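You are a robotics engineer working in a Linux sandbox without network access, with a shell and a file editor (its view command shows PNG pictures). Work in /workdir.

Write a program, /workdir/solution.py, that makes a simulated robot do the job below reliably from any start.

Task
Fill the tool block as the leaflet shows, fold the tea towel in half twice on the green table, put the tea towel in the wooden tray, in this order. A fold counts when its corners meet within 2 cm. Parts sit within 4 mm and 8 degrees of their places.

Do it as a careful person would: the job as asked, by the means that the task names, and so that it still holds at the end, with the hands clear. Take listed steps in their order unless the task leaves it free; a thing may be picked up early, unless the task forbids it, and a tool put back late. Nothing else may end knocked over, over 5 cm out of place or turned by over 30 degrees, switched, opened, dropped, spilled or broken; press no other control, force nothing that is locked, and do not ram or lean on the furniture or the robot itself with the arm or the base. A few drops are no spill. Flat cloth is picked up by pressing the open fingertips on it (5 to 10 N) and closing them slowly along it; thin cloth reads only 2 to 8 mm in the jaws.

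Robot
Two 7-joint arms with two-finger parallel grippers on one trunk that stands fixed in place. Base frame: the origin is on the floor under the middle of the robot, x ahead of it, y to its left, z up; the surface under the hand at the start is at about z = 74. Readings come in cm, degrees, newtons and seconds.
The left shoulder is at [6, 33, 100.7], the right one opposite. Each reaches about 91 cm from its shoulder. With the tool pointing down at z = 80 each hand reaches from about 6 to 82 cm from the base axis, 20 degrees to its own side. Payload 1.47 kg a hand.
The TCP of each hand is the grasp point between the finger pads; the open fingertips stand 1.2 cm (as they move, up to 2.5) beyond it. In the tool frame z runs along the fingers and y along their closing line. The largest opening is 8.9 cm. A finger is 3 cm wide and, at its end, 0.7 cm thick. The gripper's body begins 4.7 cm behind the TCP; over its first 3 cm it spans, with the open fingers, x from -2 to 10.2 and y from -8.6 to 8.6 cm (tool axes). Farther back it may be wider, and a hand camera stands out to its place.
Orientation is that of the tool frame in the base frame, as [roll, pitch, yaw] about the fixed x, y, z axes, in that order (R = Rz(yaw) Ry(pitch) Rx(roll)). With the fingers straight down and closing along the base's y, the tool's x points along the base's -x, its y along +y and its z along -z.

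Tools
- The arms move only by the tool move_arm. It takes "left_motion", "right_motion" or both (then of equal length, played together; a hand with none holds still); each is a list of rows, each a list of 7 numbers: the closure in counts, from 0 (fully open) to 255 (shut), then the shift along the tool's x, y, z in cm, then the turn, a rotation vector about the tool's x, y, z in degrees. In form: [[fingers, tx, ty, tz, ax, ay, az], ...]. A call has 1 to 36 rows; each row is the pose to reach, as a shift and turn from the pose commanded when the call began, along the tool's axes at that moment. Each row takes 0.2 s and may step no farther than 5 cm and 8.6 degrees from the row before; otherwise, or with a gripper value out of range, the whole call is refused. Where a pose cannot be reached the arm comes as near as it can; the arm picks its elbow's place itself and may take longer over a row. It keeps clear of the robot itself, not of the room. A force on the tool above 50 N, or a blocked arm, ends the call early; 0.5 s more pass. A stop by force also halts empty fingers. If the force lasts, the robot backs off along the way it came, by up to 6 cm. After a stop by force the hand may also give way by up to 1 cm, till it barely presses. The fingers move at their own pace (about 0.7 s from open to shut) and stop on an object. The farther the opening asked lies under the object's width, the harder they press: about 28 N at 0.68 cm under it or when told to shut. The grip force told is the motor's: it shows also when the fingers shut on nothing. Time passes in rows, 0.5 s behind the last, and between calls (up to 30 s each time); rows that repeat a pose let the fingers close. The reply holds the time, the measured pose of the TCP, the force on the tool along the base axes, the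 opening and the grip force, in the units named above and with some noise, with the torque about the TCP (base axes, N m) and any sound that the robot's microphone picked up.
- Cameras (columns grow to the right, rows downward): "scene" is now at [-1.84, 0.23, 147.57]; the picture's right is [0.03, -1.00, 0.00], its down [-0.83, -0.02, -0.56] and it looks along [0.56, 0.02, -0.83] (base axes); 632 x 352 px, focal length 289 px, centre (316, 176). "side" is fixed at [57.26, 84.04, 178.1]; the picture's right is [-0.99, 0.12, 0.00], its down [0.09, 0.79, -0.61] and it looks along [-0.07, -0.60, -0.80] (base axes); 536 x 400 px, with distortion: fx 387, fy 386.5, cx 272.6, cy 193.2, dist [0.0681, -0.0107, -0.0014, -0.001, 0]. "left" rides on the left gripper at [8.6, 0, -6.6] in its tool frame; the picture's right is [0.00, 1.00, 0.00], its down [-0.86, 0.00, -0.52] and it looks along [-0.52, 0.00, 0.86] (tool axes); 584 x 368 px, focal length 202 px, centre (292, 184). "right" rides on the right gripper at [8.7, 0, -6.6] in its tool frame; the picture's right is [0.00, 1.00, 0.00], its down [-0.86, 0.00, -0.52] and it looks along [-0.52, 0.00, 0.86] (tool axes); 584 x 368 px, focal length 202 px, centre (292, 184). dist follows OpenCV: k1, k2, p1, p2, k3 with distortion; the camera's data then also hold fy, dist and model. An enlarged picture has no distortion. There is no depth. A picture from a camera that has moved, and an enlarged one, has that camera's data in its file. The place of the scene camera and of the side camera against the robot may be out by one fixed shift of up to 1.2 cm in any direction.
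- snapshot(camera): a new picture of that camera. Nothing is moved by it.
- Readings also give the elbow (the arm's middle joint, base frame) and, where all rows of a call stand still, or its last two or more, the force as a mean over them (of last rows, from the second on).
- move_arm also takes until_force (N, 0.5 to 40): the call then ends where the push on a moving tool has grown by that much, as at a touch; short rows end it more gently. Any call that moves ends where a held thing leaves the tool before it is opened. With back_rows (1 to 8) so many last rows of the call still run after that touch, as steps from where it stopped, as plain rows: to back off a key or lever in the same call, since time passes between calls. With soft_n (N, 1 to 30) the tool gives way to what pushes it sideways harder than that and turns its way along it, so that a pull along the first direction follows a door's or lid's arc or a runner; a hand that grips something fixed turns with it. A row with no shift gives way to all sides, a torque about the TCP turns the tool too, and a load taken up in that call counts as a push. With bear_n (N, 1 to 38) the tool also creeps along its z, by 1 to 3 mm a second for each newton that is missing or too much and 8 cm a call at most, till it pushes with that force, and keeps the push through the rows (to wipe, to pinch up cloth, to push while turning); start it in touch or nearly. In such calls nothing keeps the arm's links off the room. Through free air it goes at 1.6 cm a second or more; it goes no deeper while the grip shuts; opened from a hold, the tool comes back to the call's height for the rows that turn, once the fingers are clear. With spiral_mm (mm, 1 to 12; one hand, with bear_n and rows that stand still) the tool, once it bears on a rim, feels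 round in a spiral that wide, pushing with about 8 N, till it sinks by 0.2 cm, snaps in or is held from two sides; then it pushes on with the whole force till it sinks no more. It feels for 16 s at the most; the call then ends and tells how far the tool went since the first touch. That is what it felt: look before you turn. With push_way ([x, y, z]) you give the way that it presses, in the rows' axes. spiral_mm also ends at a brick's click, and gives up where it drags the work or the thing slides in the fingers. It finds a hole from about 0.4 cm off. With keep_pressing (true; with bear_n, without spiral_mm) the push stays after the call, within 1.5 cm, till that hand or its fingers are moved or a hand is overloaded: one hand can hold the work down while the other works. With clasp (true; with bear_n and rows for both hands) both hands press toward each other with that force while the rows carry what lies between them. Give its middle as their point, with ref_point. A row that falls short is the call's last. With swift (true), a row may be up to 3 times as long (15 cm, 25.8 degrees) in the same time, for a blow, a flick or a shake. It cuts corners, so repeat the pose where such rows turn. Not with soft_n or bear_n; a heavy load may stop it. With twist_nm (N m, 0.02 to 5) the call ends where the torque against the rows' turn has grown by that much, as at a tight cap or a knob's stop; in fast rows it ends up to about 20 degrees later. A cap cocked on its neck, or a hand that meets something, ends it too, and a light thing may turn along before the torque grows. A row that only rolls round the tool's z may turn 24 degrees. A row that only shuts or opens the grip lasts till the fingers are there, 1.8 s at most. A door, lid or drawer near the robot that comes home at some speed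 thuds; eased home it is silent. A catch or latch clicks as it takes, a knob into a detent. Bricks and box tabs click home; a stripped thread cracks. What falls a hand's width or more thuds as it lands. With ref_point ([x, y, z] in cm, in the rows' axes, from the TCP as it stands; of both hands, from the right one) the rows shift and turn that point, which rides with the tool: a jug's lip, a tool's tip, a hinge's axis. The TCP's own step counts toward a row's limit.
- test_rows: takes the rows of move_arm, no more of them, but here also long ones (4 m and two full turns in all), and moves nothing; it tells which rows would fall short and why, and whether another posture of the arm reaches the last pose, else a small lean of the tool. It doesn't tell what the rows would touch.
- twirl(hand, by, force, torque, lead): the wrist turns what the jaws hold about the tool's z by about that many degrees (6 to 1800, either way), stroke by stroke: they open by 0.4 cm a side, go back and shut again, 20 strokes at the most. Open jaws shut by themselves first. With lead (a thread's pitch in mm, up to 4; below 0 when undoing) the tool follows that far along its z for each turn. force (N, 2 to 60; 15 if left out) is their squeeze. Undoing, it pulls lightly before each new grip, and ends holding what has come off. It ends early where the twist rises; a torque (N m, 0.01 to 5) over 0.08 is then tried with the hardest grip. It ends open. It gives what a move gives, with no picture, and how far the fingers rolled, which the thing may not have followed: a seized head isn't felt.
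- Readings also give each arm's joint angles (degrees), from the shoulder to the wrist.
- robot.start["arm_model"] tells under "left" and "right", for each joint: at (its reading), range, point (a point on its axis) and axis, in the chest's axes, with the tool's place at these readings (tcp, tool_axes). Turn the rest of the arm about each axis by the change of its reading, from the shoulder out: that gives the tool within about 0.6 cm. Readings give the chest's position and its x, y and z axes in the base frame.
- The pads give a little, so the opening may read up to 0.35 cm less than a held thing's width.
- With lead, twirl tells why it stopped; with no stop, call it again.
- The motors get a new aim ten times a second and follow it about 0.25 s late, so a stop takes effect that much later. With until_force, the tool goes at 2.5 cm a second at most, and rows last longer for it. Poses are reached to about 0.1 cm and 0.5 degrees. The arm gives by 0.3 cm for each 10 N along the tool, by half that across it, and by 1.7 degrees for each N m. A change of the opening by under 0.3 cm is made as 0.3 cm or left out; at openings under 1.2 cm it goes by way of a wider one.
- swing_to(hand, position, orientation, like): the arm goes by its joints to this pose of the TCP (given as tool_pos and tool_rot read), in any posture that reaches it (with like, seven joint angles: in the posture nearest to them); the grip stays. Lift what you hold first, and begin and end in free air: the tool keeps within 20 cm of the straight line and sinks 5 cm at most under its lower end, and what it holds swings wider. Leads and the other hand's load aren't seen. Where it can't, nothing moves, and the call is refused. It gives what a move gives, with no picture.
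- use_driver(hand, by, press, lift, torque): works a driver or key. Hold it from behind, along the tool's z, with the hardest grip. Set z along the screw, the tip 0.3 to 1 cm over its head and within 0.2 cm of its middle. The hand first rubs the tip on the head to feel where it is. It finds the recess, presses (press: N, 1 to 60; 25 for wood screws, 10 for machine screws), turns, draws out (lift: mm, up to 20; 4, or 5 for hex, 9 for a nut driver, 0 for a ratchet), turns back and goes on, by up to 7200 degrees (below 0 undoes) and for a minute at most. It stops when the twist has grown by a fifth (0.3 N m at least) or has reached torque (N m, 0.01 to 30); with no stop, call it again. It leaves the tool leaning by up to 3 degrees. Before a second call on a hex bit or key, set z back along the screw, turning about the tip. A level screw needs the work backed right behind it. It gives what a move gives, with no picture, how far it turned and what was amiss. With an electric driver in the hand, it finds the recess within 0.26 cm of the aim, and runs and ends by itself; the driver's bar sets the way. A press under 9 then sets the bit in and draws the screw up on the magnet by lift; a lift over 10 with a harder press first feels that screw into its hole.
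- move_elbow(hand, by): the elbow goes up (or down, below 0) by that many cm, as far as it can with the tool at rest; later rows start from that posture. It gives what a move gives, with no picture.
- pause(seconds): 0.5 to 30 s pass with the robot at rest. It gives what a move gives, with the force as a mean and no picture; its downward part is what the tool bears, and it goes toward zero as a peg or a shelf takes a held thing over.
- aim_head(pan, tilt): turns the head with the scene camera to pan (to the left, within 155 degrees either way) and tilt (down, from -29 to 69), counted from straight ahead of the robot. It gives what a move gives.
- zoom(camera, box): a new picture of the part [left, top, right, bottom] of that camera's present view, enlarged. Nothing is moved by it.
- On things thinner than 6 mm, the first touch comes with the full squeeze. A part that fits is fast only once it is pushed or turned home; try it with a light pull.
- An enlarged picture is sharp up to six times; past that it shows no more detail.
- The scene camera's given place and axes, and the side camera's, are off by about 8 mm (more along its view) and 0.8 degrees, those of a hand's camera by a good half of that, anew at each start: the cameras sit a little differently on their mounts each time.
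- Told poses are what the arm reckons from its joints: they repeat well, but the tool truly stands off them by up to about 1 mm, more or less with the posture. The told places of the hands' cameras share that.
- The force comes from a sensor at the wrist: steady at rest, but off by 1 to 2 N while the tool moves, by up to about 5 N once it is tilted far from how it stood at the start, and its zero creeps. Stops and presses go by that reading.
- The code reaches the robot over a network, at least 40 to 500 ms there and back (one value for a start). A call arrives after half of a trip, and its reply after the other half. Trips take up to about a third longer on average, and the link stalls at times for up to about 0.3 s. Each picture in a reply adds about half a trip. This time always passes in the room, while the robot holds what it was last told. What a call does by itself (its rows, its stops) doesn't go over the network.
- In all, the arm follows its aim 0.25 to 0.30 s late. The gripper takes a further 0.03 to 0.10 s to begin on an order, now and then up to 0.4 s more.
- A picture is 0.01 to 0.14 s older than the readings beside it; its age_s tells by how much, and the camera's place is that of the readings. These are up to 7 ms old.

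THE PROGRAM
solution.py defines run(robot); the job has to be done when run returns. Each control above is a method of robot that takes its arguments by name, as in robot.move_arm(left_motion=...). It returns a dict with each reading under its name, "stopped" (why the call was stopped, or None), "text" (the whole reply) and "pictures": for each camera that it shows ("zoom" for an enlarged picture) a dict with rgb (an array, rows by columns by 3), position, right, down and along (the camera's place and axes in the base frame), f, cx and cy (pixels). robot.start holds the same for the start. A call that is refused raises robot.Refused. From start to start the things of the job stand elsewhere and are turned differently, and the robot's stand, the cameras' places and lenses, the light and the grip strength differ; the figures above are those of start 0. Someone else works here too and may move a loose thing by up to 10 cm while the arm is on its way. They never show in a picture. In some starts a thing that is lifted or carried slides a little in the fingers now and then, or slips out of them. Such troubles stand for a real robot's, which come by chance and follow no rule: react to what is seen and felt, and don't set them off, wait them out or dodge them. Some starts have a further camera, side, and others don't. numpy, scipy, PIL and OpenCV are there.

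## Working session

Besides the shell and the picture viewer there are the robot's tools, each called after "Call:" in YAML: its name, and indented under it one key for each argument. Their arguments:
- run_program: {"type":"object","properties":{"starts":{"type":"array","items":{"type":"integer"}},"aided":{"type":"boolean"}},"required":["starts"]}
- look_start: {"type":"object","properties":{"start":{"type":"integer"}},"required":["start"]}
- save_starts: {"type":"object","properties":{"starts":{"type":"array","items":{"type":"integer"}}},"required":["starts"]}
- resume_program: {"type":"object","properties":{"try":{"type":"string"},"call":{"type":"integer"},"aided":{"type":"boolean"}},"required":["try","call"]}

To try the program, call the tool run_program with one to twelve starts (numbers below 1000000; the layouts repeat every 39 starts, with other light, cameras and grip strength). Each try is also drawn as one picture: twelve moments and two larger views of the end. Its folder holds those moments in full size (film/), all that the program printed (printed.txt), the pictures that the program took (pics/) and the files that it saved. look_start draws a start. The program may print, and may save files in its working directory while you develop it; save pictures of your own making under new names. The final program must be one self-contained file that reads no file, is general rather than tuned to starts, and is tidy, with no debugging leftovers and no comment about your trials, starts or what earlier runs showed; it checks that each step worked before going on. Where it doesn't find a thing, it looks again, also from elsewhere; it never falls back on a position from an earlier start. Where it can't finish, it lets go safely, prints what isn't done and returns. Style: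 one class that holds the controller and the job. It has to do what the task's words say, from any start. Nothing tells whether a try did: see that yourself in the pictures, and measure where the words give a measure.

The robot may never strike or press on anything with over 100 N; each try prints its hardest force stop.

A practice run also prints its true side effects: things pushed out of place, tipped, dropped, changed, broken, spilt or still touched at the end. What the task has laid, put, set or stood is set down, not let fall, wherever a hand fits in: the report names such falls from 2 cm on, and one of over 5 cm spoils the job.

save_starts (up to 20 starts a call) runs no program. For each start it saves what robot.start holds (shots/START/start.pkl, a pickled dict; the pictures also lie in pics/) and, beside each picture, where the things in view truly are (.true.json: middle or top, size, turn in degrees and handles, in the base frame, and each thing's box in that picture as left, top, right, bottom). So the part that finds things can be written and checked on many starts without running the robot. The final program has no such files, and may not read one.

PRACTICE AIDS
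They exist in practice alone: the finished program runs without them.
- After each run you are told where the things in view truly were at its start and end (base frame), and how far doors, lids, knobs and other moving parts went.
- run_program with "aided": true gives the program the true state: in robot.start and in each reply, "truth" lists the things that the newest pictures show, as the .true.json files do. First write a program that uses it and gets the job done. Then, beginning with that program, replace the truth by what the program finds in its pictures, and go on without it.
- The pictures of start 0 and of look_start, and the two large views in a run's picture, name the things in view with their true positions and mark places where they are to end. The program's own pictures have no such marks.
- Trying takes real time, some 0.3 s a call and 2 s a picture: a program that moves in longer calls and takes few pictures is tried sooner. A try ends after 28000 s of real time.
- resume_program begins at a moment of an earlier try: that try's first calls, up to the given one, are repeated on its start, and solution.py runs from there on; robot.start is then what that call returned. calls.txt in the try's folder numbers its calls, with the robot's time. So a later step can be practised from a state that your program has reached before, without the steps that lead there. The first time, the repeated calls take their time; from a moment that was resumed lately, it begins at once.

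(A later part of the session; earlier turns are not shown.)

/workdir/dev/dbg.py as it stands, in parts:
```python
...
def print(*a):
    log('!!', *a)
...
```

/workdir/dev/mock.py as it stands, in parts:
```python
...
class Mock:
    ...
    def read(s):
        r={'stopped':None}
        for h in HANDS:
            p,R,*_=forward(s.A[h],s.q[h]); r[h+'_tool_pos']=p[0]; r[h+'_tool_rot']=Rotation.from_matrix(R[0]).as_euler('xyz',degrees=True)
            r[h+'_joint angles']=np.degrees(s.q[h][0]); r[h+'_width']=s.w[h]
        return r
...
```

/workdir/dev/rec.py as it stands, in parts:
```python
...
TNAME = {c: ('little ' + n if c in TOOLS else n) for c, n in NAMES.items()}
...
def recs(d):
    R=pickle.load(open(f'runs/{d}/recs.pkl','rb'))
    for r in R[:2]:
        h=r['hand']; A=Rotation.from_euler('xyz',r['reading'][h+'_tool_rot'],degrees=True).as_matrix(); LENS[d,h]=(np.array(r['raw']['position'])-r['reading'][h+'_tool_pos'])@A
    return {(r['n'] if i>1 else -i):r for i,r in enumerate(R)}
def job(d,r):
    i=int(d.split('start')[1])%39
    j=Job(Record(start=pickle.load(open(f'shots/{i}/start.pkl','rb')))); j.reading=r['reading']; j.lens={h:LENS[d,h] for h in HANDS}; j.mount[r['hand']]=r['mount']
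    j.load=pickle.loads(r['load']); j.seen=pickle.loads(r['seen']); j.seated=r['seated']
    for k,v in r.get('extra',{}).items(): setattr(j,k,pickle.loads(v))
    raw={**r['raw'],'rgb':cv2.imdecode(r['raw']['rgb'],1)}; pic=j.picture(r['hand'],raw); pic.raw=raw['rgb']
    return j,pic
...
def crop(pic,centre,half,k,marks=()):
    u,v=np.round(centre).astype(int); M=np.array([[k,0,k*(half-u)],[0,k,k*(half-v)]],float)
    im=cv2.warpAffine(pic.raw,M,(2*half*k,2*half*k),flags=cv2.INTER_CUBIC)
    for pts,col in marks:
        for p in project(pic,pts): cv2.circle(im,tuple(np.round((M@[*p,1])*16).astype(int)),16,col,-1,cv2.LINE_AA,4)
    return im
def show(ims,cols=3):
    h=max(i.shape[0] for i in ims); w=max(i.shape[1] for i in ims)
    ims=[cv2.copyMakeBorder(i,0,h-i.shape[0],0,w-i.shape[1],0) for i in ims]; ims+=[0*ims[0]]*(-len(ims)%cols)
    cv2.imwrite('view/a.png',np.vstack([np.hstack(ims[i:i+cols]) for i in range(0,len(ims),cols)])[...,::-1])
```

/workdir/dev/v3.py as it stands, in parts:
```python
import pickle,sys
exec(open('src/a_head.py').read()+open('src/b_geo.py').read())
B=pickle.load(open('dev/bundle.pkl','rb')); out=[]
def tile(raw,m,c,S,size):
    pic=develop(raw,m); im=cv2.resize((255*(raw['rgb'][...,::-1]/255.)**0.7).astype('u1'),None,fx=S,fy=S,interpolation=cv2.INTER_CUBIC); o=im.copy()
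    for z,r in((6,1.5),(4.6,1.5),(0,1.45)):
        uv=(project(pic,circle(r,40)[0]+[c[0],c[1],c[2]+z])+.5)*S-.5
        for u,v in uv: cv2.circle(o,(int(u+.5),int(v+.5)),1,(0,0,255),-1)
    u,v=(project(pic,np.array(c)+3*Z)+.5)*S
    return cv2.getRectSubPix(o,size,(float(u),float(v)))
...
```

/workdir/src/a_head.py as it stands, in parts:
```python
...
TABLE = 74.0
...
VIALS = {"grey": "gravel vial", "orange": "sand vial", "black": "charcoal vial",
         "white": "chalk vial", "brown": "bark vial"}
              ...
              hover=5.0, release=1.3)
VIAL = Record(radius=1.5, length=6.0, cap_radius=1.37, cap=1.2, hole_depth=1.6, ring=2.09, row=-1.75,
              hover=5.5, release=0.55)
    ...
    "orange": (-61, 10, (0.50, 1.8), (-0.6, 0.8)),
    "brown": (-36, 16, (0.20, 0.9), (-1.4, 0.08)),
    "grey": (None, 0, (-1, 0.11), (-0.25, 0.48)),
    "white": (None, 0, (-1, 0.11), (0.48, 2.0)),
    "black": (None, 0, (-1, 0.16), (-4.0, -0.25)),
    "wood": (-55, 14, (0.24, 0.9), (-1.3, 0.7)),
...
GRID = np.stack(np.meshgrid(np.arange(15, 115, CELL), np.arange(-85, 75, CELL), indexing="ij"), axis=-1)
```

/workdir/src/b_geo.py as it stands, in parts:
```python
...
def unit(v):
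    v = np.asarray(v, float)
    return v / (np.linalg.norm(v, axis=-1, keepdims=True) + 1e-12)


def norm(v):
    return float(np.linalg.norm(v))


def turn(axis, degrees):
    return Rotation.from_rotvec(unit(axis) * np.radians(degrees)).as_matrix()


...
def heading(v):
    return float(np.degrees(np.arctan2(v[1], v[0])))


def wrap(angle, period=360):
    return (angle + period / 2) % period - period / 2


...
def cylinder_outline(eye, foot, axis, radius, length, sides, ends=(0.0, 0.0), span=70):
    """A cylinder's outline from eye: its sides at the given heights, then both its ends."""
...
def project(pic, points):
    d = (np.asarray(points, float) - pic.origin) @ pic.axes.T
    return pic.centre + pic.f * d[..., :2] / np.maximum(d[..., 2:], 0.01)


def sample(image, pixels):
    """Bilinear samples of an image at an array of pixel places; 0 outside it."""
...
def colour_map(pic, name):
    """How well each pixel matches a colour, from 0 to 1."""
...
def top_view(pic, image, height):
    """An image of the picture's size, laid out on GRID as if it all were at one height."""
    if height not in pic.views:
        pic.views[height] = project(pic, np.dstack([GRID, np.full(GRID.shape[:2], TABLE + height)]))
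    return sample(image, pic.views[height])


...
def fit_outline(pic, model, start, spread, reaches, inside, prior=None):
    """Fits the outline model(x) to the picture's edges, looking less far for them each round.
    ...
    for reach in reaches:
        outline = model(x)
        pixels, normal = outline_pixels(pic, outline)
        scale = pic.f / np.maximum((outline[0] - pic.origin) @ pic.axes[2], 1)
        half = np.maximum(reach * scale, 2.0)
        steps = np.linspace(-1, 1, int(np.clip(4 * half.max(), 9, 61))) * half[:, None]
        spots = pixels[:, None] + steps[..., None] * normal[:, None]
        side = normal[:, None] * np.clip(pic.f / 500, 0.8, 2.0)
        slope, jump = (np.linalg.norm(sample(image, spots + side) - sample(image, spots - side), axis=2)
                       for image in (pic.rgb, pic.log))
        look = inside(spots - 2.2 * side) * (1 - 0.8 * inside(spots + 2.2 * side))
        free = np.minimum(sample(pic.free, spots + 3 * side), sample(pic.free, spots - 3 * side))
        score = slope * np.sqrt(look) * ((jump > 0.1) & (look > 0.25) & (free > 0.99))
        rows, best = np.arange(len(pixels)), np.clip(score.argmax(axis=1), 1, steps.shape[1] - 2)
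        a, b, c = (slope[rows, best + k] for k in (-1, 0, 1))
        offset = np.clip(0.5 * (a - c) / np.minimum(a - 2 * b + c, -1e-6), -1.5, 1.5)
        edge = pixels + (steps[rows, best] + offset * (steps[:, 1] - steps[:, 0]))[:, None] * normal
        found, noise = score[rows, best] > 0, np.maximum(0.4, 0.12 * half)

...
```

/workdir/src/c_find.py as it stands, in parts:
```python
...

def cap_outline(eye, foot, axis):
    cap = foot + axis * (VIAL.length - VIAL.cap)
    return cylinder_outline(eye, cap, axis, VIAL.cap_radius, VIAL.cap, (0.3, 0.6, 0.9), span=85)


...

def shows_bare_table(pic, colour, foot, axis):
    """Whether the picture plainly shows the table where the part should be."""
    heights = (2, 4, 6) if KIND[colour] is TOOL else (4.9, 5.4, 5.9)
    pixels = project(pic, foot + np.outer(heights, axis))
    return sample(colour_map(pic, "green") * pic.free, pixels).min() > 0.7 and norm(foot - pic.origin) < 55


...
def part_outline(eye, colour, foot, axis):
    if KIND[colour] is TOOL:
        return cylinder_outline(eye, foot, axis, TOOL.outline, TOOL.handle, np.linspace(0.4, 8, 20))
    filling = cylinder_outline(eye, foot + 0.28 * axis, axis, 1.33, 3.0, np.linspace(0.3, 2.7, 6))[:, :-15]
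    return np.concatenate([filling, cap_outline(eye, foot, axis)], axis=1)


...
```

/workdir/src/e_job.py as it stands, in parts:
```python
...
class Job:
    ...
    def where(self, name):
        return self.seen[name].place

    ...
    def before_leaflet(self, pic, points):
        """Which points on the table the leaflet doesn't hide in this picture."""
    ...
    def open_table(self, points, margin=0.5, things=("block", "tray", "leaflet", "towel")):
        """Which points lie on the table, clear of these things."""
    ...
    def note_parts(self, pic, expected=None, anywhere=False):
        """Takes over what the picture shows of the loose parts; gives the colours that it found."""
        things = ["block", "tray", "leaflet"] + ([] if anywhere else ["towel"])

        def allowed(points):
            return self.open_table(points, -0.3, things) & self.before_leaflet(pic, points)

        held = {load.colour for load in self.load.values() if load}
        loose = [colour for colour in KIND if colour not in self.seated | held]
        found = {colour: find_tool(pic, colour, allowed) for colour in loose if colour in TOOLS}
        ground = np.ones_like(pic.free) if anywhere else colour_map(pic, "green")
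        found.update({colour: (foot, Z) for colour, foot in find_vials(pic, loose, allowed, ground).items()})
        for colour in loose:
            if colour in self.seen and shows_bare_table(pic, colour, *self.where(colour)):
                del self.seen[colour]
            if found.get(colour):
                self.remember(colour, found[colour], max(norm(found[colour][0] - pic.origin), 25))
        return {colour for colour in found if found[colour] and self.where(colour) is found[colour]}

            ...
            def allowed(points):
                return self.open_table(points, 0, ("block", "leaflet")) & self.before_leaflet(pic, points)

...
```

View /workdir/view/a.png

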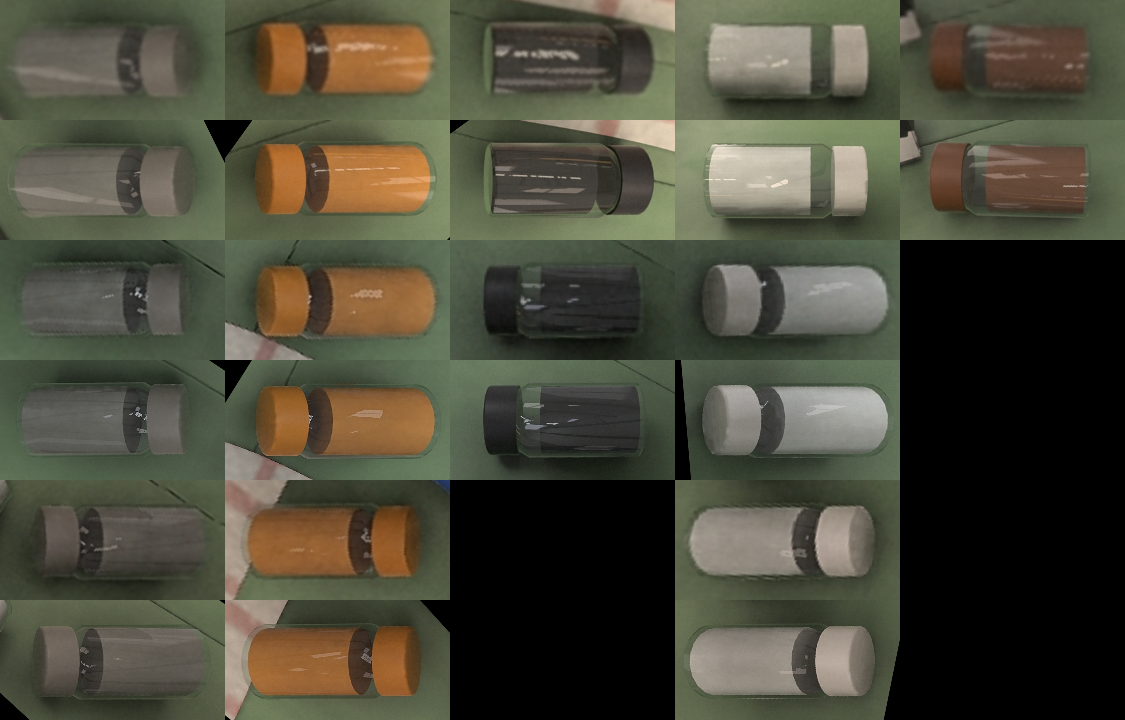

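```bash
cd /workdir && export OMP_NUM_THREADS=1 OPENBLAS_NUM_THREADS=1 && cp -r src /tmp/src_c6a && python - <<'E'
p='src/b_geo.py'; s=open(p).read()
s=s.replace('''        slope, jump = (np.linalg.norm(sample(image, spots + side) - sample(image, spots - side), axis=2)
                       for image in (pic.rgb, pic.log))
''','''        slope, jump = (np.linalg.norm(sample(image, spots + k * side) - sample(image, spots - k * side), axis=2)
                       for image, k in ((pic.rgb, 1), (pic.log, 2)))
''')
open(p,'w').write(s)
p='src/c_find.py'; s=open(p).read()
a=s.index("def cap_outline("); b=s.index("def shows_bare_table(")
s=s[:a]+'''def standing_vials(pic, match, ground, middles):
    """How well a standing vial fits with its cap over each of the middles: scores, feet and axes."""
    away = unit((middles - pic.origin) * (1, 1, 0))
    frames = np.stack([away, np.cross(Z, away), np.tile(Z, (len(away), 1))], axis=1)

    def mean(image, own):
        return sample(image, project(pic, middles[:, None] + np.array(own, float) @ frames)).mean(axis=1)

    top = [(0, 0, 6), (1, 0, 6), (-1, 0, 6), (0, 1, 6), (0, -1, 6), (-1.35, 0, 5.4)]
    rim = [(2.0, 0, 6), (1.4, 1.4, 6), (1.4, -1.4, 6), (0, 2, 6), (0, -2, 6)]
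    body = [(-1.3, y, z) for y in (-0.4, 0.4) for z in (0.8, 2, 3.2)]
    around = [(0, y, z) for y in (-2.2, 2.2) for z in (0.3, 3, 5.5)] + [(-2.4, y, 0) for y in (-1, 0, 1)]
    scores = (mean(match, top) * (1 - 0.7 * mean(match, rim)) * (1 - 0.8 * mean(colour_map(pic, "green"), body))
              * np.minimum(1, 0.1 + 1.5 * mean(ground, around)) * (1 - 0.7 * mean(match, around)))
    return scores, middles, frames[:, 2]


def lying_vials(pic, match, ground, middles):
    """The same for a vial that lies over each of the middles, whichever way it points."""
    axes = np.tile([turn(Z, yaw) @ X for yaw in range(0, 180, 15)], (len(middles), 1))
    middles = np.repeat(middles + VIAL.radius * Z, 12, axis=0)
    across = unit(np.cross(axes, middles - pic.origin))
    frames = np.stack([axes, across, np.cross(axes, across)], axis=1)

    def mean(image, own):
        return sample(image, project(pic, middles[:, None] + np.array(own, float) @ frames)).mean(axis=1)

    body = [(x, y, 0) for x in (-2.4, -0.5, 0.5, 2.4) for y in (-0.9, 0, 0.9)]
    around = [(x, y, 0) for x in (-2.4, 0, 2.4) for y in (-2, 2)] + [(x, y, 0) for x in (-3.8, 3.8) for y in (-1.2, 1.2)]
    scores = mean(match, body) * np.minimum(1, 0.1 + 1.5 * mean(ground, around)) * (1 - mean(match, around))
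    return scores, middles - axes * VIAL.length / 2, axes


def neck_contrast(pic, foot, axis):
    """How plainly the empty glass shows between a lying vial's filling and its cap."""
    across = unit(np.cross(axis, foot - pic.origin))
    angles = np.radians(np.linspace(-70, 70, 9))[:, None]
    ring = VIAL.filling * (np.sin(angles) * across + np.cos(angles) * np.cross(axis, across))
    filling, neck, cap = (sample(pic.log, project(pic, foot + ring + along * axis)) for along in (3.0, 4.3, 5.4))
    return np.percentile(np.minimum(*(np.linalg.norm(neck - other, axis=1) for other in (filling, cap))), 65)


def fit_vial(pic, colour, foot, axis):
    """The vial on the table near this pose: the share of its outline that fits, its foot and its axis."""
    like = np.maximum(colour_map(pic, colour), 0.6 * (1 - colour_map(pic, "green")))
    middle = foot + axis * VIAL.length / 2

    def pose(x):
        turned = turn(Z, x[2]) @ axis
        return middle + (x[0], x[1], 0) - turned * VIAL.length / 2, turned

    x, found = fit_outline(pic, lambda x: part_outline(pic.origin, colour, *pose(x)), np.zeros(3), (0.5, 0.5, 8),
                           (0.5, 0.2, 0.1), lambda pixels: sample(like, pixels))
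    return np.mean([found[:12].mean(), found[12:27].mean(), found[-15:].mean(), found[-15:].mean()]), *pose(x)


def find_vials(pic, colours, allowed, ground):
    """The vials of these colours, each as (foot, axis); ground tells which pixels are open table."""
    fits = []
    for colour, (guess, height, every) in product(VIALS, ((standing_vials, VIAL.length, 1), (lying_vials, VIAL.radius, 2))):
        match = colour_map(pic, colour) * pic.free
        spots = GRID[::every, ::every][cv2.blur(top_view(pic, match, height), (7, 7))[::every, ::every] > 0.45]
        spots = spots[allowed(spots)]
        if not len(spots):
            continue
        scores, feet, axes = guess(pic, match, ground, np.c_[spots, np.full(len(spots), TABLE)])
        for _ in range(2):
            score, foot, axis = scores.max(), feet[scores.argmax()], axes[scores.argmax()]
            if score < 0.35:
                break
            scores[np.linalg.norm(feet + 3 * axes - foot - 3 * axis, axis=1) < 2.5] = 0
            if guess is standing_vials:
                share, foot, axis = fit_vial(pic, colour, foot, axis)
            else:
                both = [fit_vial(pic, colour, foot, axis), fit_vial(pic, colour, foot + VIAL.length * axis, -axis)]
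                necks = [neck_contrast(pic, *fit[1:]) for fit in both]
                share, foot, axis = both[np.argmax(necks)]
                share -= 0.15 if max(necks) > max(0.1, 1.8 * min(necks)) else 1
            if share > 0.45:
                fits.append((share + score / 2, colour, foot, axis))
    found = {}
    for _, colour, foot, axis in sorted(fits, key=lambda fit: -fit[0]):
        sight = unit(foot + 3 * axis - pic.origin)
        if colour not in found and all(norm(np.cross(f + 3 * a - pic.origin, sight)) > 1.8 for f, a in found.values()):
            found[colour] = foot, axis
    return {colour: found[colour] for colour in colours if colour in found}


'''+s[b:]
s=s.replace('''    filling = cylinder_outline(eye, foot + 0.28 * axis, axis, 1.33, 3.0, np.linspace(0.3, 2.7, 6))[:, :-15]
    return np.concatenate([filling, cap_outline(eye, foot, axis)], axis=1)''','''    filling = cylinder_outline(eye, foot + 0.28 * axis, axis, VIAL.filling, 3.6, np.linspace(0.3, 3.3, 6))[:, :-15]
    cap = cylinder_outline(eye, foot + axis * (VIAL.length - VIAL.cap), axis, VIAL.cap_radius, VIAL.cap, (0.3, 0.6, 0.9), span=85)
    return np.concatenate([filling, cap], axis=1)''')
open(p,'w').write(s)
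p='src/a_head.py'; s=open(p).read()
s=s.replace("cap_radius=1.37, cap=1.2,","filling=1.33, cap_radius=1.37, cap=1.2,")
open(p,'w').write(s)
p='src/e_job.py'; s=open(p).read()
s=s.replace("found.update({colour: (foot, Z) for colour, foot in find_vials(pic, loose, allowed, ground).items()})","found.update(find_vials(pic, loose, allowed, ground))")
open(p,'w').write(s)
E
cat > dev/evalv.py <<'E'
exec(open('dev/rec.py').read())
import glob,os,time,collections
from multiprocessing import Pool
def work(d):
    R=recs(d); out=[]; poses=[]
    for n,r in R.items():
        if pickle.loads(r['load'])[r['hand']] or r['raw']['f']>300: continue
        key=(r['hand'],len(r['seated']),*np.round(r['raw']['position']).tolist())
        if key in poses: continue
        poses.append(key)
        j,pic=job(d,r)
        if len(j.seen)<6: continue
        loose=[c for c in VIALS if c not in j.seated and TNAME[c] in r['truth'] and r['truth'][TNAME[c]]['centre'][2]<78]
        if not loose: continue
        al=lambda p: j.open_table(p,-0.3,['block','tray','leaflet','towel'])&j.before_leaflet(pic,p)
        t0=time.time(); f=find_vials(pic,loose,al,colour_map(pic,'green')); dt=time.time()-t0
        for c in loose:
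            t=r['truth'][TNAME[c]]; mid=np.array(t['centre']); ly=t['tilt']>45; u=turn(Z,t['yaw']+90)@X if ly else Z
            vis=(sample(pic.free,project(pic,mid+np.array([a*u+b for a in (-3,3) for b in (X,-X,Y,-Y)])*1.0))>0.99).all() and j.before_leaflet(pic,mid)
            e=None
            if c in f: e=(f[c][0]+3*f[c][1]-mid, f[c][1][2]<0.7, wrap(heading(f[c][1])-heading(u)) if ly else 0)
            out.append((d,n,c,ly,bool(vis),norm(mid-pic.origin),e,dt))
    return out
if __name__=='__main__':
    ds=sorted(map(os.path.basename,sum([glob.glob('runs/'+a) for a in sys.argv[1:]],[])))
    res=sum(Pool(2).map(work,ds),[]); pickle.dump(res,open('/tmp/evalv.pkl','wb'))
    print('time',np.mean([r[-1] for r in res]),max(r[-1] for r in res))
    for ly in (0,1):
        for lo,hi in ((0,24),(24,40),(40,60)):
            line=f'lying {ly} d {lo}-{hi}: '
            for c in VIALS:
                S=[r for r in res if r[2]==c and r[3]==ly and r[4] and lo<r[5]<=hi]
                G=[r for r in S if r[6] and r[6][1]==ly and norm(r[6][0])<1.2]
                line+=f"{c} {len(G)}/{len(S)} e{np.sqrt(np.mean([norm(r[6][0])**2 for r in G])) if G else 0:.2f}  "
            print(line)
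    bad=[r for r in res if r[6] and (r[6][1]!=r[3] or norm(r[6][0])>1.2)]
    print('wrong',len(bad))
    for r in bad[:25]: print('  ',*r[:5],round(r[5]),r[6][0].round(1),r[6][1])
    fl=collections.defaultdict(list)
    for r in res:
        if r[3] and r[6] and r[6][1] and norm(r[6][0])<1.2: fl[r[0][4:],r[2]].append(int(r[6][2]))
    print('flips',{k:v for k,v in fl.items() if len({abs(a)>90 for a in v})>1})
    print('yaw err',np.std([wrap(a,180) for v in fl.values() for a in v]))
    print('near misses',[(r[0],r[1],r[2],r[3]) for r in res if r[4] and r[5]<24 and not r[6]])
E
time python dev/evalv.py '033_*' '032_*' '010_*'
```

```text
time 2.98870845922307 5.846946477890015
lying 0 d 0-24: grey 12/13 e0.21  orange 19/19 e0.16  black 16/17 e0.18  white 13/16 e0.17  brown 12/12 e0.15  
lying 0 d 24-40: grey 31/37 e0.54  orange 24/25 e0.40  black 37/41 e0.31  white 24/30 e0.43  brown 35/38 e0.39  
lying 0 d 40-60: grey 48/52 e0.46  orange 34/41 e0.45  black 52/54 e0.51  white 41/55 e0.44  brown 45/48 e0.46  
lying 1 d 0-24: grey 4/11 e0.13  orange 6/6 e0.08  black 3/8 e0.16  white 11/15 e0.14  brown 5/7 e0.16  
lying 1 d 24-40: grey 6/13 e0.24  orange 4/5 e0.19  black 7/9 e0.24  white 9/16 e0.25  brown 3/8 e0.26  
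lying 1 d 40-60: grey 5/10 e0.25  orange 5/5 e0.33  black 5/9 e0.39  white 6/17 e0.42  brown 10/15 e0.38  
wrong 61
   010_start0 60 orange False True 63 [-3.7  3.7  0. ] False
   010_start0 60 white False True 58 [-1.2  1.   0. ] False
   010_start0 81 orange False True 57 [-1.7  1.3  0. ] False
   010_start0 81 white False True 53 [-1.8  1.   0. ] False
   010_start0 81 brown False True 31 [-8.   5.3  0. ] False
   010_start0 100 orange False True 51 [-2.7  1.7  0. ] False
   010_start0 119 orange False True 60 [-3.2  3.2  0. ] False
   010_start0 119 white False True 56 [-1.3  0.9  0. ] False
   010_start0 138 orange False True 54 [-1.4  0.9  0. ] False
   010_start0 138 white False True 51 [-1.3  0.7  0. ] False
   010_start0 156 black False False 57 [11.3 32.5  0. ] False
   010_start1 56 black False False 52 [-3.2 37.8  0. ] False
   010_start1 195 grey False True 59 [-0.8  2.6  0. ] False
   032_start10002 38 white False True 21 [ 1.2 -0.9  0. ] False
   032_start10002 67 orange False True 53 [ 1.6 -2.1  0. ] False
   032_start10003 35 grey False True 50 [ 0.8 -1.6  0. ] False
   032_start10003 35 white False True 61 [ 1.3 -2.1  0. ] False
   032_start10003 56 white False True 54 [ 1.2 -1.4  0. ] False
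   032_start10003 75 white False True 49 [ 1.3 -1.1  0. ] False
   032_start10003 95 white False True 57 [ 1.1 -1.5  0. ] False
   032_start10003 116 white False True 52 [ 1.2 -1.1  0. ] False
   032_start10005 7 black False True 59 [-1.1  0.6  0. ] False
   032_start10005 61 grey False True 35 [-1.   0.7  0. ] False
   032_start10005 101 black False True 36 [ 6.1 11.5  0. ] False
   032_start10005 121 brown False False 40 [12.1  6.4  0. ] False
flips {}
yaw err 1.4132730522519723
near misses [('010_start1', 201, 'white', False), ('032_start10002', 109, 'white', False), ('032_start10003', 120, 'grey', False), ('032_start10009', 166, 'brown', True), ('033_start10003', 83, 'grey', True), ('033_start10003', 86, 'grey', True), ('033_start10003', 86, 'black', True), ('033_start10003', 97, 'black', True), ('033_start10007', 83, 'grey', True), ('033_start10007', 86, 'grey', True), ('033_start10007', 99, 'black', True), ('033_start10007', 99, 'white', True), ('033_start10007', 102, 'black', True), ('033_start10007', 105, 'black', True), ('033_start10007', 108, 'white', True), ('033_start10011', 87, 'white', True), ('033_start10011', 109, 'black', False), ('033_start10011', 118, 'brown', True), ('033_start10013', 83, 'grey', True), ('033_start10013', 97, 'grey', True)]
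real	8m27.598s
user	15m54.540s
sys	0m2.214s
```

```bash
cd /workdir && export OMP_NUM_THREADS=1 OPENBLAS_NUM_THREADS=1 && cat > dev/dbgv.py <<'E'
exec(open('dev/rec.py').read())
res=pickle.load(open('/tmp/evalv.pkl','rb')); ims=[]; C={}
sel=eval(sys.argv[1])
for d,n,c,ly,vis,dist,e,_ in [r for r in res if sel(r)][:int(sys.argv[2])]:
    R=C.get(d) or C.setdefault(d,recs(d)); r=R[n]; j,pic=job(d,r)
    t=r['truth'][TNAME[c]]; mid=np.array(t['centre']); u=turn(Z,t['yaw']+90)@X if ly else Z
    match=colour_map(pic,c)*pic.free
    sp=np.array([(mid[0]+a,mid[1]+b,TABLE) for a in np.arange(-.75,.8,.25) for b in np.arange(-.75,.8,.25)])
    sc,feet,axes=(lying_vials if ly else standing_vials)(pic,match,colour_map(pic,'green'),sp); k=sc.argmax(); f,a=feet[k],axes[k]
    fits=[fit_vial(pic,c,f,a)]+([fit_vial(pic,c,f+6*a,-a)] if ly else [])
    print(len(ims),d,n,c,f'd{dist:.0f} score {sc.max():.2f}',[(round(q[0],2),round(float(neck_contrast(pic,*q[1:])),2)) for q in fits] if 1 else '', 'allowed',j.open_table(mid,-0.3), 'bri %.2f sat %.2f'%(sample(pic.brightness,project(pic,mid)),sample(pic.saturation,project(pic,mid))))
    q=max(fits,key=lambda q:q[0])
    ims.append(crop(pic,project(pic,mid),int(pic.f*4.5/dist),max(1,round(dist/9)),[(part_outline(pic.origin,c,*q[1:])[0],(255,0,0))])); ims[-1]=cv2.resize(ims[-1],(200,200))
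show(ims,6)
E
python dev/dbgv.py "lambda r: r[4] and r[5]<24 and not r[6]" 24 | sed 's/np.float64//g'
```

```text
0 010_start1 201 white d17 score 0.65 [((0.73), 0.32)] allowed True bri 0.04 sat 0.05
1 032_start10002 109 white d23 score 0.59 [((0.49), 0.46)] allowed True bri 0.23 sat 0.06
2 032_start10003 120 grey d18 score 0.74 [((0.62), 0.32)] allowed True bri 0.05 sat 0.08
3 032_start10009 166 brown d21 score 0.41 [((0.52), 0.11), ((0.64), 0.43)] allowed True bri 0.02 sat 0.28
4 033_start10003 83 grey d17 score 1.00 [((0.51), 0.71), ((0.28), 0.09)] allowed True bri 0.25 sat 0.03
5 033_start10003 86 grey d15 score 0.91 [((0.84), 0.81), ((0.4), 0.04)] allowed True bri -0.42 sat 0.02
6 033_start10003 86 black d24 score 0.93 [((0.89), 0.16), ((0.76), 0.09)] allowed True bri -0.64 sat 0.03
7 033_start10003 97 black d17 score 0.96 [((0.75), 0.18), ((0.66), 0.18)] allowed True bri -0.30 sat 0.03
8 033_start10007 83 grey d17 score 1.00 [((0.39), 0.87), ((0.36), 0.06)] allowed True bri 0.25 sat 0.05
9 033_start10007 86 grey d14 score 0.91 [((0.65), 0.79), ((0.68), 0.05)] allowed True bri -0.21 sat 0.01
10 033_start10007 99 black d16 score 0.87 [((0.92), 0.48), ((0.85), 0.05)] allowed True bri -0.22 sat 0.05
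11 033_start10007 99 white d21 score 0.67 [((0.2), 0.1), ((0.25), 0.29)] allowed True bri 0.09 sat 0.02
12 033_start10007 102 black d13 score 1.00 [((0.35), 0.07), ((0.31), 0.1)] allowed True bri -0.66 sat 0.08
13 033_start10007 105 black d17 score 0.91 [((0.95), 0.21), ((0.29), 0.06)] allowed True bri -0.23 sat 0.03
14 033_start10007 108 white d13 score 0.77 [((0.36), 0.17), ((1.0), 1.49)] allowed True bri -0.29 sat 0.05
15 033_start10011 87 white d17 score 0.91 [((0.24), 0.04), ((0.14), 1.6)] allowed True bri 0.80 sat 0.02
16 033_start10011 109 black d19 score 0.48 [((0.87), 0.23)] allowed True bri -0.88 sat 0.04
17 033_start10011 118 brown d14 score 0.86 [((0.72), 0.13), ((0.36), 0.99)] allowed True bri -0.01 sat 0.22
18 033_start10013 83 grey d14 score 0.86 [((0.79), 0.94), ((0.42), 0.11)] allowed True bri -0.51 sat 0.04
19 033_start10013 97 grey d19 score 0.69 [((0.74), 1.24), ((0.75), 0.04)] allowed True bri 0.21 sat 0.03
```

View /workdir/view/a.png

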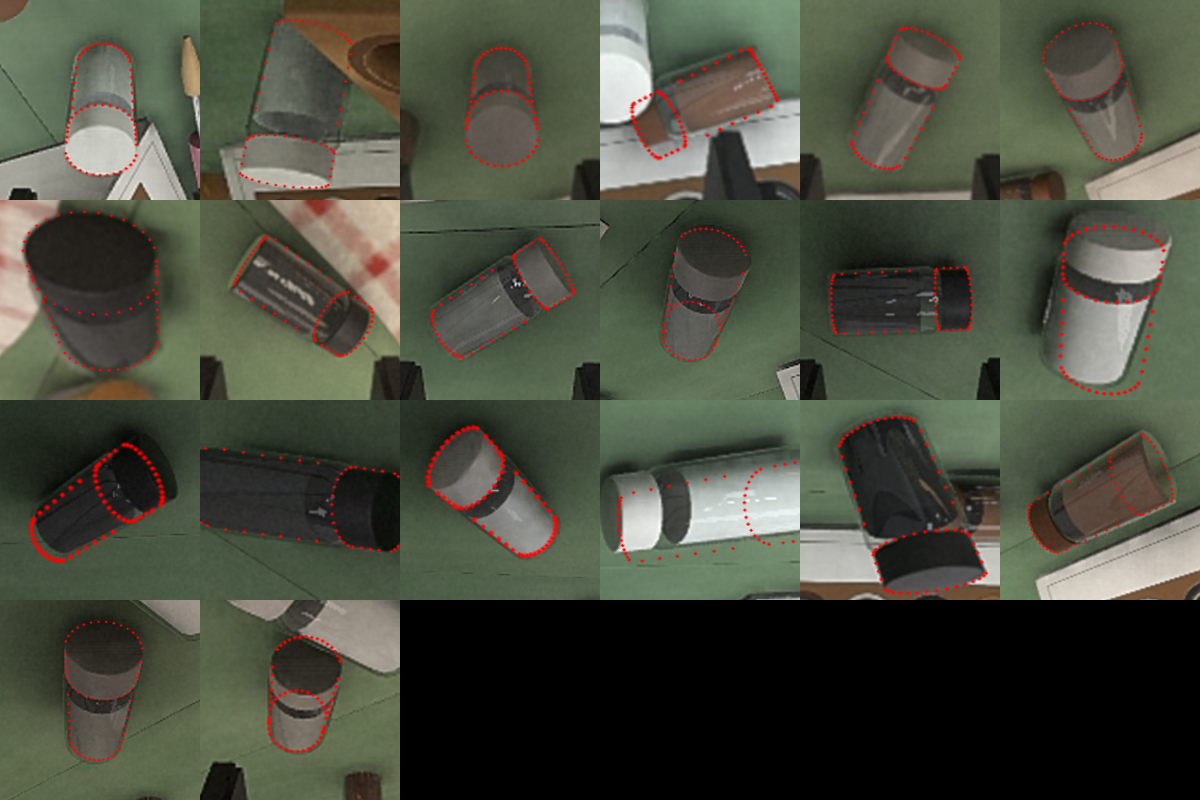

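```bash
cd /workdir && export OMP_NUM_THREADS=1 OPENBLAS_NUM_THREADS=1 && cat > /tmp/a.py <<'E'
exec(open('dev/rec.py').read())
import collections
res=pickle.load(open('/tmp/evalv.pkl','rb')); C={}; out=collections.defaultdict(list); last=None
for d,n,c,ly,vis,dist,e,_ in res:
    if not vis or dist>48 or (not ly and hash((d,n))%2): continue
    R=C.get(d) or C.setdefault(d,recs(d)); r=R[n]
    if last!=(d,n): j,pic=job(d,r); last=(d,n)
    t=r['truth'][TNAME[c]]; mid=np.array(t['centre']); u=turn(Z,t['yaw']+90)@X if ly else Z
    if (mid-pic.origin)[2]/dist>-0.45: continue
    if ly:
        up=unit(Z+unit(pic.origin-mid)*0.7); up=unit(up-u*(up@u))
        P=[mid+s*u+1.33*up+k*np.cross(u,up) for s in (-2.3,-0.6,0,0.6,2.3) for k in (-.4,0,.4)]
    else: P=[mid+(a,b,3) for a in (-.6,0,.6) for b in (-.6,0,.6)]
    px=project(pic,P); out[c,ly].append([np.median(sample(m,px)) for m in (pic.brightness,pic.saturation,pic.hue,colour_map(pic,c))])
for k in sorted(out):
    a=np.array(out[k]); print(k,len(a),'bri',np.percentile(a[:,0],[0,10,50,90,100]),'sat',np.percentile(a[:,1],[0,50,100]),'hue',np.percentile(a[:,2],[0,50,100]).round(),'map',np.percentile(a[:,3],[0,10]))
E
python /tmp/a.py
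```

```text
('black', False) 29 bri [-0.91 -0.83 -0.71 -0.52 -0.3 ] sat [0.01 0.05 0.08] hue [-128.   87.  119.] map [0.73 1.  ]
('black', True) 16 bri [-0.61 -0.53 -0.36 -0.32 -0.22] sat [0.04 0.05 0.06] hue [ 88. 113. 136.] map [0.33 0.76]
('brown', False) 24 bri [-0.57 -0.34 -0.26 -0.17  0.02] sat [0.26 0.44 0.51] hue [-52. -37. -23.] map [0.68 0.87]
('brown', True) 19 bri [-0.17 -0.15 -0.06  0.05  0.12] sat [0.17 0.27 0.32] hue [-40. -29. -22.] map [0.19 0.45]
('grey', False) 33 bri [-0.02  0.16  0.23  0.3   0.34] sat [0.01 0.02 0.06] hue [-110.  -69.  -19.] map [0.93 1.  ]
('grey', True) 25 bri [0.09 0.16 0.23 0.32 0.4 ] sat [0.02 0.03 0.06] hue [-151. -126.  -68.] map [0.91 1.  ]
('orange', False) 25 bri [0.01 0.08 0.2  0.27 0.29] sat [0.6  0.75 0.87] hue [-63. -61. -52.] map [0.74 1.  ]
('orange', True) 12 bri [0.05 0.13 0.2  0.27 0.3 ] sat [0.55 0.63 0.67] hue [-60. -58. -56.] map [0.81 1.  ]
('white', False) 26 bri [0.63 0.71 0.76 0.84 0.9 ] sat [0.   0.01 0.04] hue [-149.    8.  157.] map [1. 1.]
('white', True) 32 bri [0.48 0.63 0.72 0.81 0.84] sat [0.02 0.03 0.05] hue [-144.  144.  164.] map [0.52 1.  ]
```

```bash
cd /workdir && export OMP_NUM_THREADS=1 OPENBLAS_NUM_THREADS=1 && python - <<'E'
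p='src/c_find.py'; s=open(p).read()
a=s.index("def lying_vials("); b=s.index("def shows_bare_table(")
s=s[:a]+'''def facing(pic, middles, axes):
    """For lying vials, the rows: along the axis away from the camera, across it, and toward the camera."""
    axes = axes * np.sign(((middles - pic.origin) * axes).sum(axis=-1, keepdims=True) + 1e-9)
    across = unit(np.cross(axes, middles - pic.origin))
    return np.stack([axes, across, np.cross(axes, across)], axis=-2)


def lying_vials(pic, match, ground, middles):
    """The same for a vial that lies over each of the middles, whichever way it points."""
    axes = np.tile([turn(Z, yaw) @ X for yaw in range(0, 180, 15)], (len(middles), 1))
    middles = np.repeat(middles + VIAL.radius * Z, 12, axis=0)
    frames = facing(pic, middles, axes)

    def mean(image, own):
        return sample(image, project(pic, middles[:, None] + np.array(own, float) @ frames)).mean(axis=1)

    body = [(x, y, 0) for x in (-2.4, -0.5, 0.5, 2.4) for y in (-0.9, 0.9)] + [(2.5, 0, 1), (-2.5, 0, -1)]
    around = [(x, y, 0) for x in (-2.4, 0, 2.4) for y in (-2, 2)] + [(3.7 * s, y, 1.3 * s) for s in (-1, 1) for y in (-0.6, 0.6)]
    table = colour_map(pic, "green")
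    scores = (np.sqrt(mean(match, body)) * (1 - mean(table, body)) * (1 - mean(match, around))
              * np.minimum(1, 0.1 + 1.2 * mean(ground, around)))
    return scores, middles - axes * VIAL.length / 2, axes


def vial_surface(pic, foot, axis, places, spread):
    """The pixels of bands round a lying vial, at these places along it, on its upper side toward the camera."""
    up = unit(facing(pic, foot, axis)[2] + 0.5 * Z)
    ring = np.array([turn(axis, angle) @ up for angle in np.linspace(-spread, spread, 9)])
    return project(pic, foot + VIAL.filling * ring + np.multiply.outer(places, axis)[:, None])


def neck_contrast(pic, foot, axis):
    """How plainly the empty glass shows between a lying vial's filling and its cap."""
    filling, neck, cap = sample(pic.log, vial_surface(pic, foot, axis, (3.0, 4.3, 5.4), 65))
    return np.percentile(np.minimum(*(np.linalg.norm(neck - other, axis=1) for other in (filling, cap))), 65)


def vial_colour(pic, foot, axis):
    """The colour of a vial, from the part of it that faces upward; None if it is no vial's."""
    if axis[2] > 0.7:
        pixels = project(pic, foot + list(product((-0.7, 0, 0.7), (-0.7, 0, 0.7), [VIAL.length])))
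    else:
        pixels = vial_surface(pic, foot, axis, (1, 2, 3, 5.4), 25)
    likeness = {colour: sample(colour_map(pic, colour), pixels).mean() for colour in VIALS}
    return max(likeness, key=likeness.get) if max(likeness.values()) > 0.35 else None


def fit_vial(pic, colour, foot, axis):
    """The vial on the table near this pose: the share of its outline that fits, its foot and its axis."""
    like = np.maximum(colour_map(pic, colour), 0.6 * (1 - colour_map(pic, "green")))
    middle = foot + axis * VIAL.length / 2

    def pose(x):
        turned = turn(Z, x[2]) @ axis
        return middle + (x[0], x[1], 0) - turned * VIAL.length / 2, turned

    x, found = fit_outline(pic, lambda x: part_outline(pic.origin, colour, *pose(x)), np.zeros(3), (0.5, 0.5, 8),
                           (0.55, 0.25, 0.1), lambda pixels: sample(like, pixels))
    return np.mean([found[:12].mean(), found[12:27].mean(), found[-15:].mean(), found[-15:].mean()]), *pose(x)


def fit_lying_vial(pic, colour, foot, axis):
    """The same for a lying vial, whose cap is at either end; it counts for less than a standing one."""
    both = [fit_vial(pic, colour, foot, axis), fit_vial(pic, colour, foot + VIAL.length * axis, -axis)]
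    necks = [neck_contrast(pic, *fit[1:]) for fit in both]
    merits = [fit[0] + 0.8 * neck / (sum(necks) + 0.05) for fit, neck in zip(both, necks)]
    share, foot, axis = both[np.argmax(merits)]
    return share - 0.12 if abs(merits[0] - merits[1]) > 0.15 and max(necks) > 0.1 else 0, foot, axis


def find_vials(pic, allowed, ground, fallen):
    """The vials in the picture as {colour: (foot, axis)}; ground tells which pixels are open table."""
    fits = []
    for guess, fit, height in ((standing_vials, fit_vial, VIAL.length), (lying_vials, fit_lying_vial, VIAL.radius))[:1 + fallen]:
        guesses, every = [], 1 + (guess is lying_vials)
        for colour in VIALS:
            match = colour_map(pic, colour) * pic.free
            spots = GRID[::every, ::every][cv2.blur(top_view(pic, match, height), (7, 7))[::every, ::every] > 0.45]
            spots = spots[allowed(spots) & (np.linalg.norm(spots - pic.origin[:2], axis=1) < 3 * (pic.origin[2] - TABLE - 3))]
            if len(spots):
                scores, feet, axes = guess(pic, match, ground, np.c_[spots, np.full(len(spots), TABLE)])
                for _ in range(2):
                    best = scores.argmax()
                    guesses.append((scores[best], colour, feet[best], axes[best]))
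                    scores[np.linalg.norm(feet - feet[best] + 3 * (axes - axes[best]), axis=1) < 2.5] = 0
        tried = []
        for score, colour, foot, axis in sorted(guesses, key=lambda item: -item[0]):
            if score > 0.35 and all(norm(foot + 3 * axis - middle) > 1.5 for middle in tried):
                tried.append(foot + 3 * axis)
                fits.append(fit(pic, colour, foot, axis))
    found = {}
    for share, foot, axis in sorted(fits, key=lambda item: -item[0]):
        colour, sight = vial_colour(pic, foot, axis), unit(foot + 3 * axis - pic.origin)
        if share > 0.45 and colour and all(norm(np.cross(f + 3 * a - pic.origin, sight)) > 1.8 for f, a in found.values()):
            found.setdefault(colour, (foot, axis))
    return found


'''+s[b:]
open(p,'w').write(s)
p='src/a_head.py'; s=open(p).read()
s=s.replace('"brown": (-36, 16, (0.20, 0.9), (-1.4, 0.08))','"brown": (-36, 18, (0.16, 0.9), (-1.4, 0.15))').replace('"grey": (None, 0, (-1, 0.11), (-0.25, 0.48))','"grey": (None, 0, (-1, 0.11), (-0.17, 0.47))').replace('(-1, 0.11), (0.48, 2.0)','(-1, 0.11), (0.47, 2.0)').replace('(-4.0, -0.25)','(-4.0, -0.17)')
open(p,'w').write(s)
p='src/e_job.py'; s=open(p).read()
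s=s.replace("found.update(find_vials(pic, loose, allowed, ground))","""fallen = any(colour not in self.seen or self.where(colour)[1][2] < 0.7 for colour in VIALS.keys() & loose)
        found.update({colour: pose for colour, pose in find_vials(pic, allowed, ground, fallen).items() if colour in loose})""")
open(p,'w').write(s)
p='dev/evalv.py'; s=open(p).read()
s=s.replace("find_vials(pic,loose,al,colour_map(pic,'green'))","find_vials(pic,al,colour_map(pic,'green'),True)").replace("        j,pic=job(d,r)\n","        if r['seated'] and abs(r['reading']['left_width']-2.76)<0.1 or r['seated'] and abs(r['reading']['left_width']-3.56)<0.05: continue\n        j,pic=job(d,r)\n").replace("and j.before_leaflet(pic,mid)\n","and j.before_leaflet(pic,mid) and norm((mid-pic.origin)[:2])<3*(pic.origin[2]-77)\n")
open(p,'w').write(s)
E
time python dev/evalv.py '033_*' '032_*' '010_*'
```

```text
time 2.2276615695830086 5.893475532531738
lying 0 d 0-24: grey 13/13 e0.21  orange 18/19 e0.17  black 15/16 e0.18  white 14/15 e0.17  brown 12/12 e0.15  
lying 0 d 24-40: grey 17/22 e0.41  orange 19/19 e0.32  black 35/36 e0.29  white 16/21 e0.38  brown 18/18 e0.29  
lying 0 d 40-60: grey 39/40 e0.41  orange 24/24 e0.42  black 35/36 e0.39  white 34/39 e0.37  brown 35/35 e0.38  
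lying 1 d 0-24: grey 8/11 e0.14  orange 6/6 e0.09  black 6/8 e0.14  white 12/15 e0.14  brown 5/7 e0.16  
lying 1 d 24-40: grey 7/9 e0.22  orange 3/3 e0.22  black 6/7 e0.17  white 11/15 e0.24  brown 4/5 e0.20  
lying 1 d 40-60: grey 6/8 e0.28  orange 5/5 e0.36  black 7/8 e0.43  white 10/14 e0.37  brown 10/14 e0.37  
wrong 34
   010_start0 122 white False False 60 [-42.4   9.1   0. ] False
   032_start10002 38 white False True 21 [ 1.  -0.7  0. ] False
   032_start10005 7 black False True 59 [-1.1  0.6  0. ] False
   032_start10007 7 black False False 66 [ 3.2 45.4  0. ] False
   032_start10007 10 white False True 51 [ 2.4  1.7 -1.5] True
   032_start10007 12 brown False False 39 [ 2.  -0.6 -1.5] True
   032_start10007 110 white False False 51 [-35.7  14.3  -1.5] True
   032_start10009 19 black False False 57 [-38.7  33.4   0. ] False
   032_start10009 145 grey False False 65 [-35.9  33.8  -1.5] True
   032_start10009 145 brown True True 62 [-9.9 14.7  1.5] False
   032_start10009 162 grey False False 37 [-46.6  -4.6   0. ] False
   032_start10009 166 brown True True 21 [-5.6 11.7  1.5] False
   032_start10009 198 grey False False 65 [-35.8  33.7  -1.5] True
   032_start10009 235 grey False False 65 [-35.8  33.8  -1.5] True
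   033_start10003 115 white True True 21 [-6.   5.3  1.5] False
   033_start10007 7 black False False 67 [ 3.2 45.4  0. ] False
   033_start10007 10 white False True 51 [ 2.4  1.7 -1.5] True
   033_start10007 13 brown False False 39 [ 2.  -0.6 -1.5] True
   033_start10007 61 brown True False 60 [-16.   35.6   0. ] True
   033_start10007 73 brown True False 63 [-25.2  24.    1.5] False
   033_start10007 77 grey True False 54 [ 46.1 -14.2   1.5] False
   033_start10007 92 brown True False 48 [-29.1  17.3   1.5] False
   033_start10011 16 white False True 38 [ 1.3  1.2 -1.5] True
   033_start10011 75 black False False 56 [ 8.2 15.3  0. ] False
   033_start10011 104 brown True False 30 [-14.3  12.6   1.5] False
flips {('start10013', 'white'): [0, 0, 0, 179, 0, 0]}
yaw err 1.2803977941301612
near misses [('032_start10002', 211, 'orange', False), ('033_start10003', 83, 'grey', True), ('033_start10007', 83, 'grey', True), ('033_start10007', 102, 'black', True), ('033_start10007', 105, 'black', True), ('033_start10007', 108, 'white', True), ('033_start10011', 87, 'white', True), ('033_start10011', 109, 'black', False), ('033_start10011', 118, 'brown', True)]
real	4m52.668s
user	9m25.781s
sys	0m1.703s
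```

```bash
cd /workdir && export OMP_NUM_THREADS=1 OPENBLAS_NUM_THREADS=1 && cat > /tmp/a.py <<'E'
exec(open('dev/rec.py').read())
res=pickle.load(open('/tmp/evalv.pkl','rb')); ims=[]; C={}
for d,n,c,ly,vis,dist,e,_ in [r for r in res if (r[6] and (norm(r[6][0])>1.2 or r[6][1]!=r[3]) and r[5]<52) or (r[4] and r[5]<24 and not r[6])]:
    R=C.get(d) or C.setdefault(d,recs(d)); r=R[n]; j,pic=job(d,r)
    t=r['truth'][TNAME[c]]; mid=np.array(t['centre'])+(e[0] if e else 0); dist=norm(mid-pic.origin)
    im=cv2.resize(crop(pic,project(pic,mid),int(pic.f*6/dist),3),(200,200)); cv2.putText(im,f"{c} {'miss' if not e else 'lying' if e[1] else 'stand'} {dist:.0f} {n}",(3,14),0,0.5,(255,255,0)); ims.append(im)
show(ims,7)
E
python /tmp/a.py
```

```text
(no output)
```

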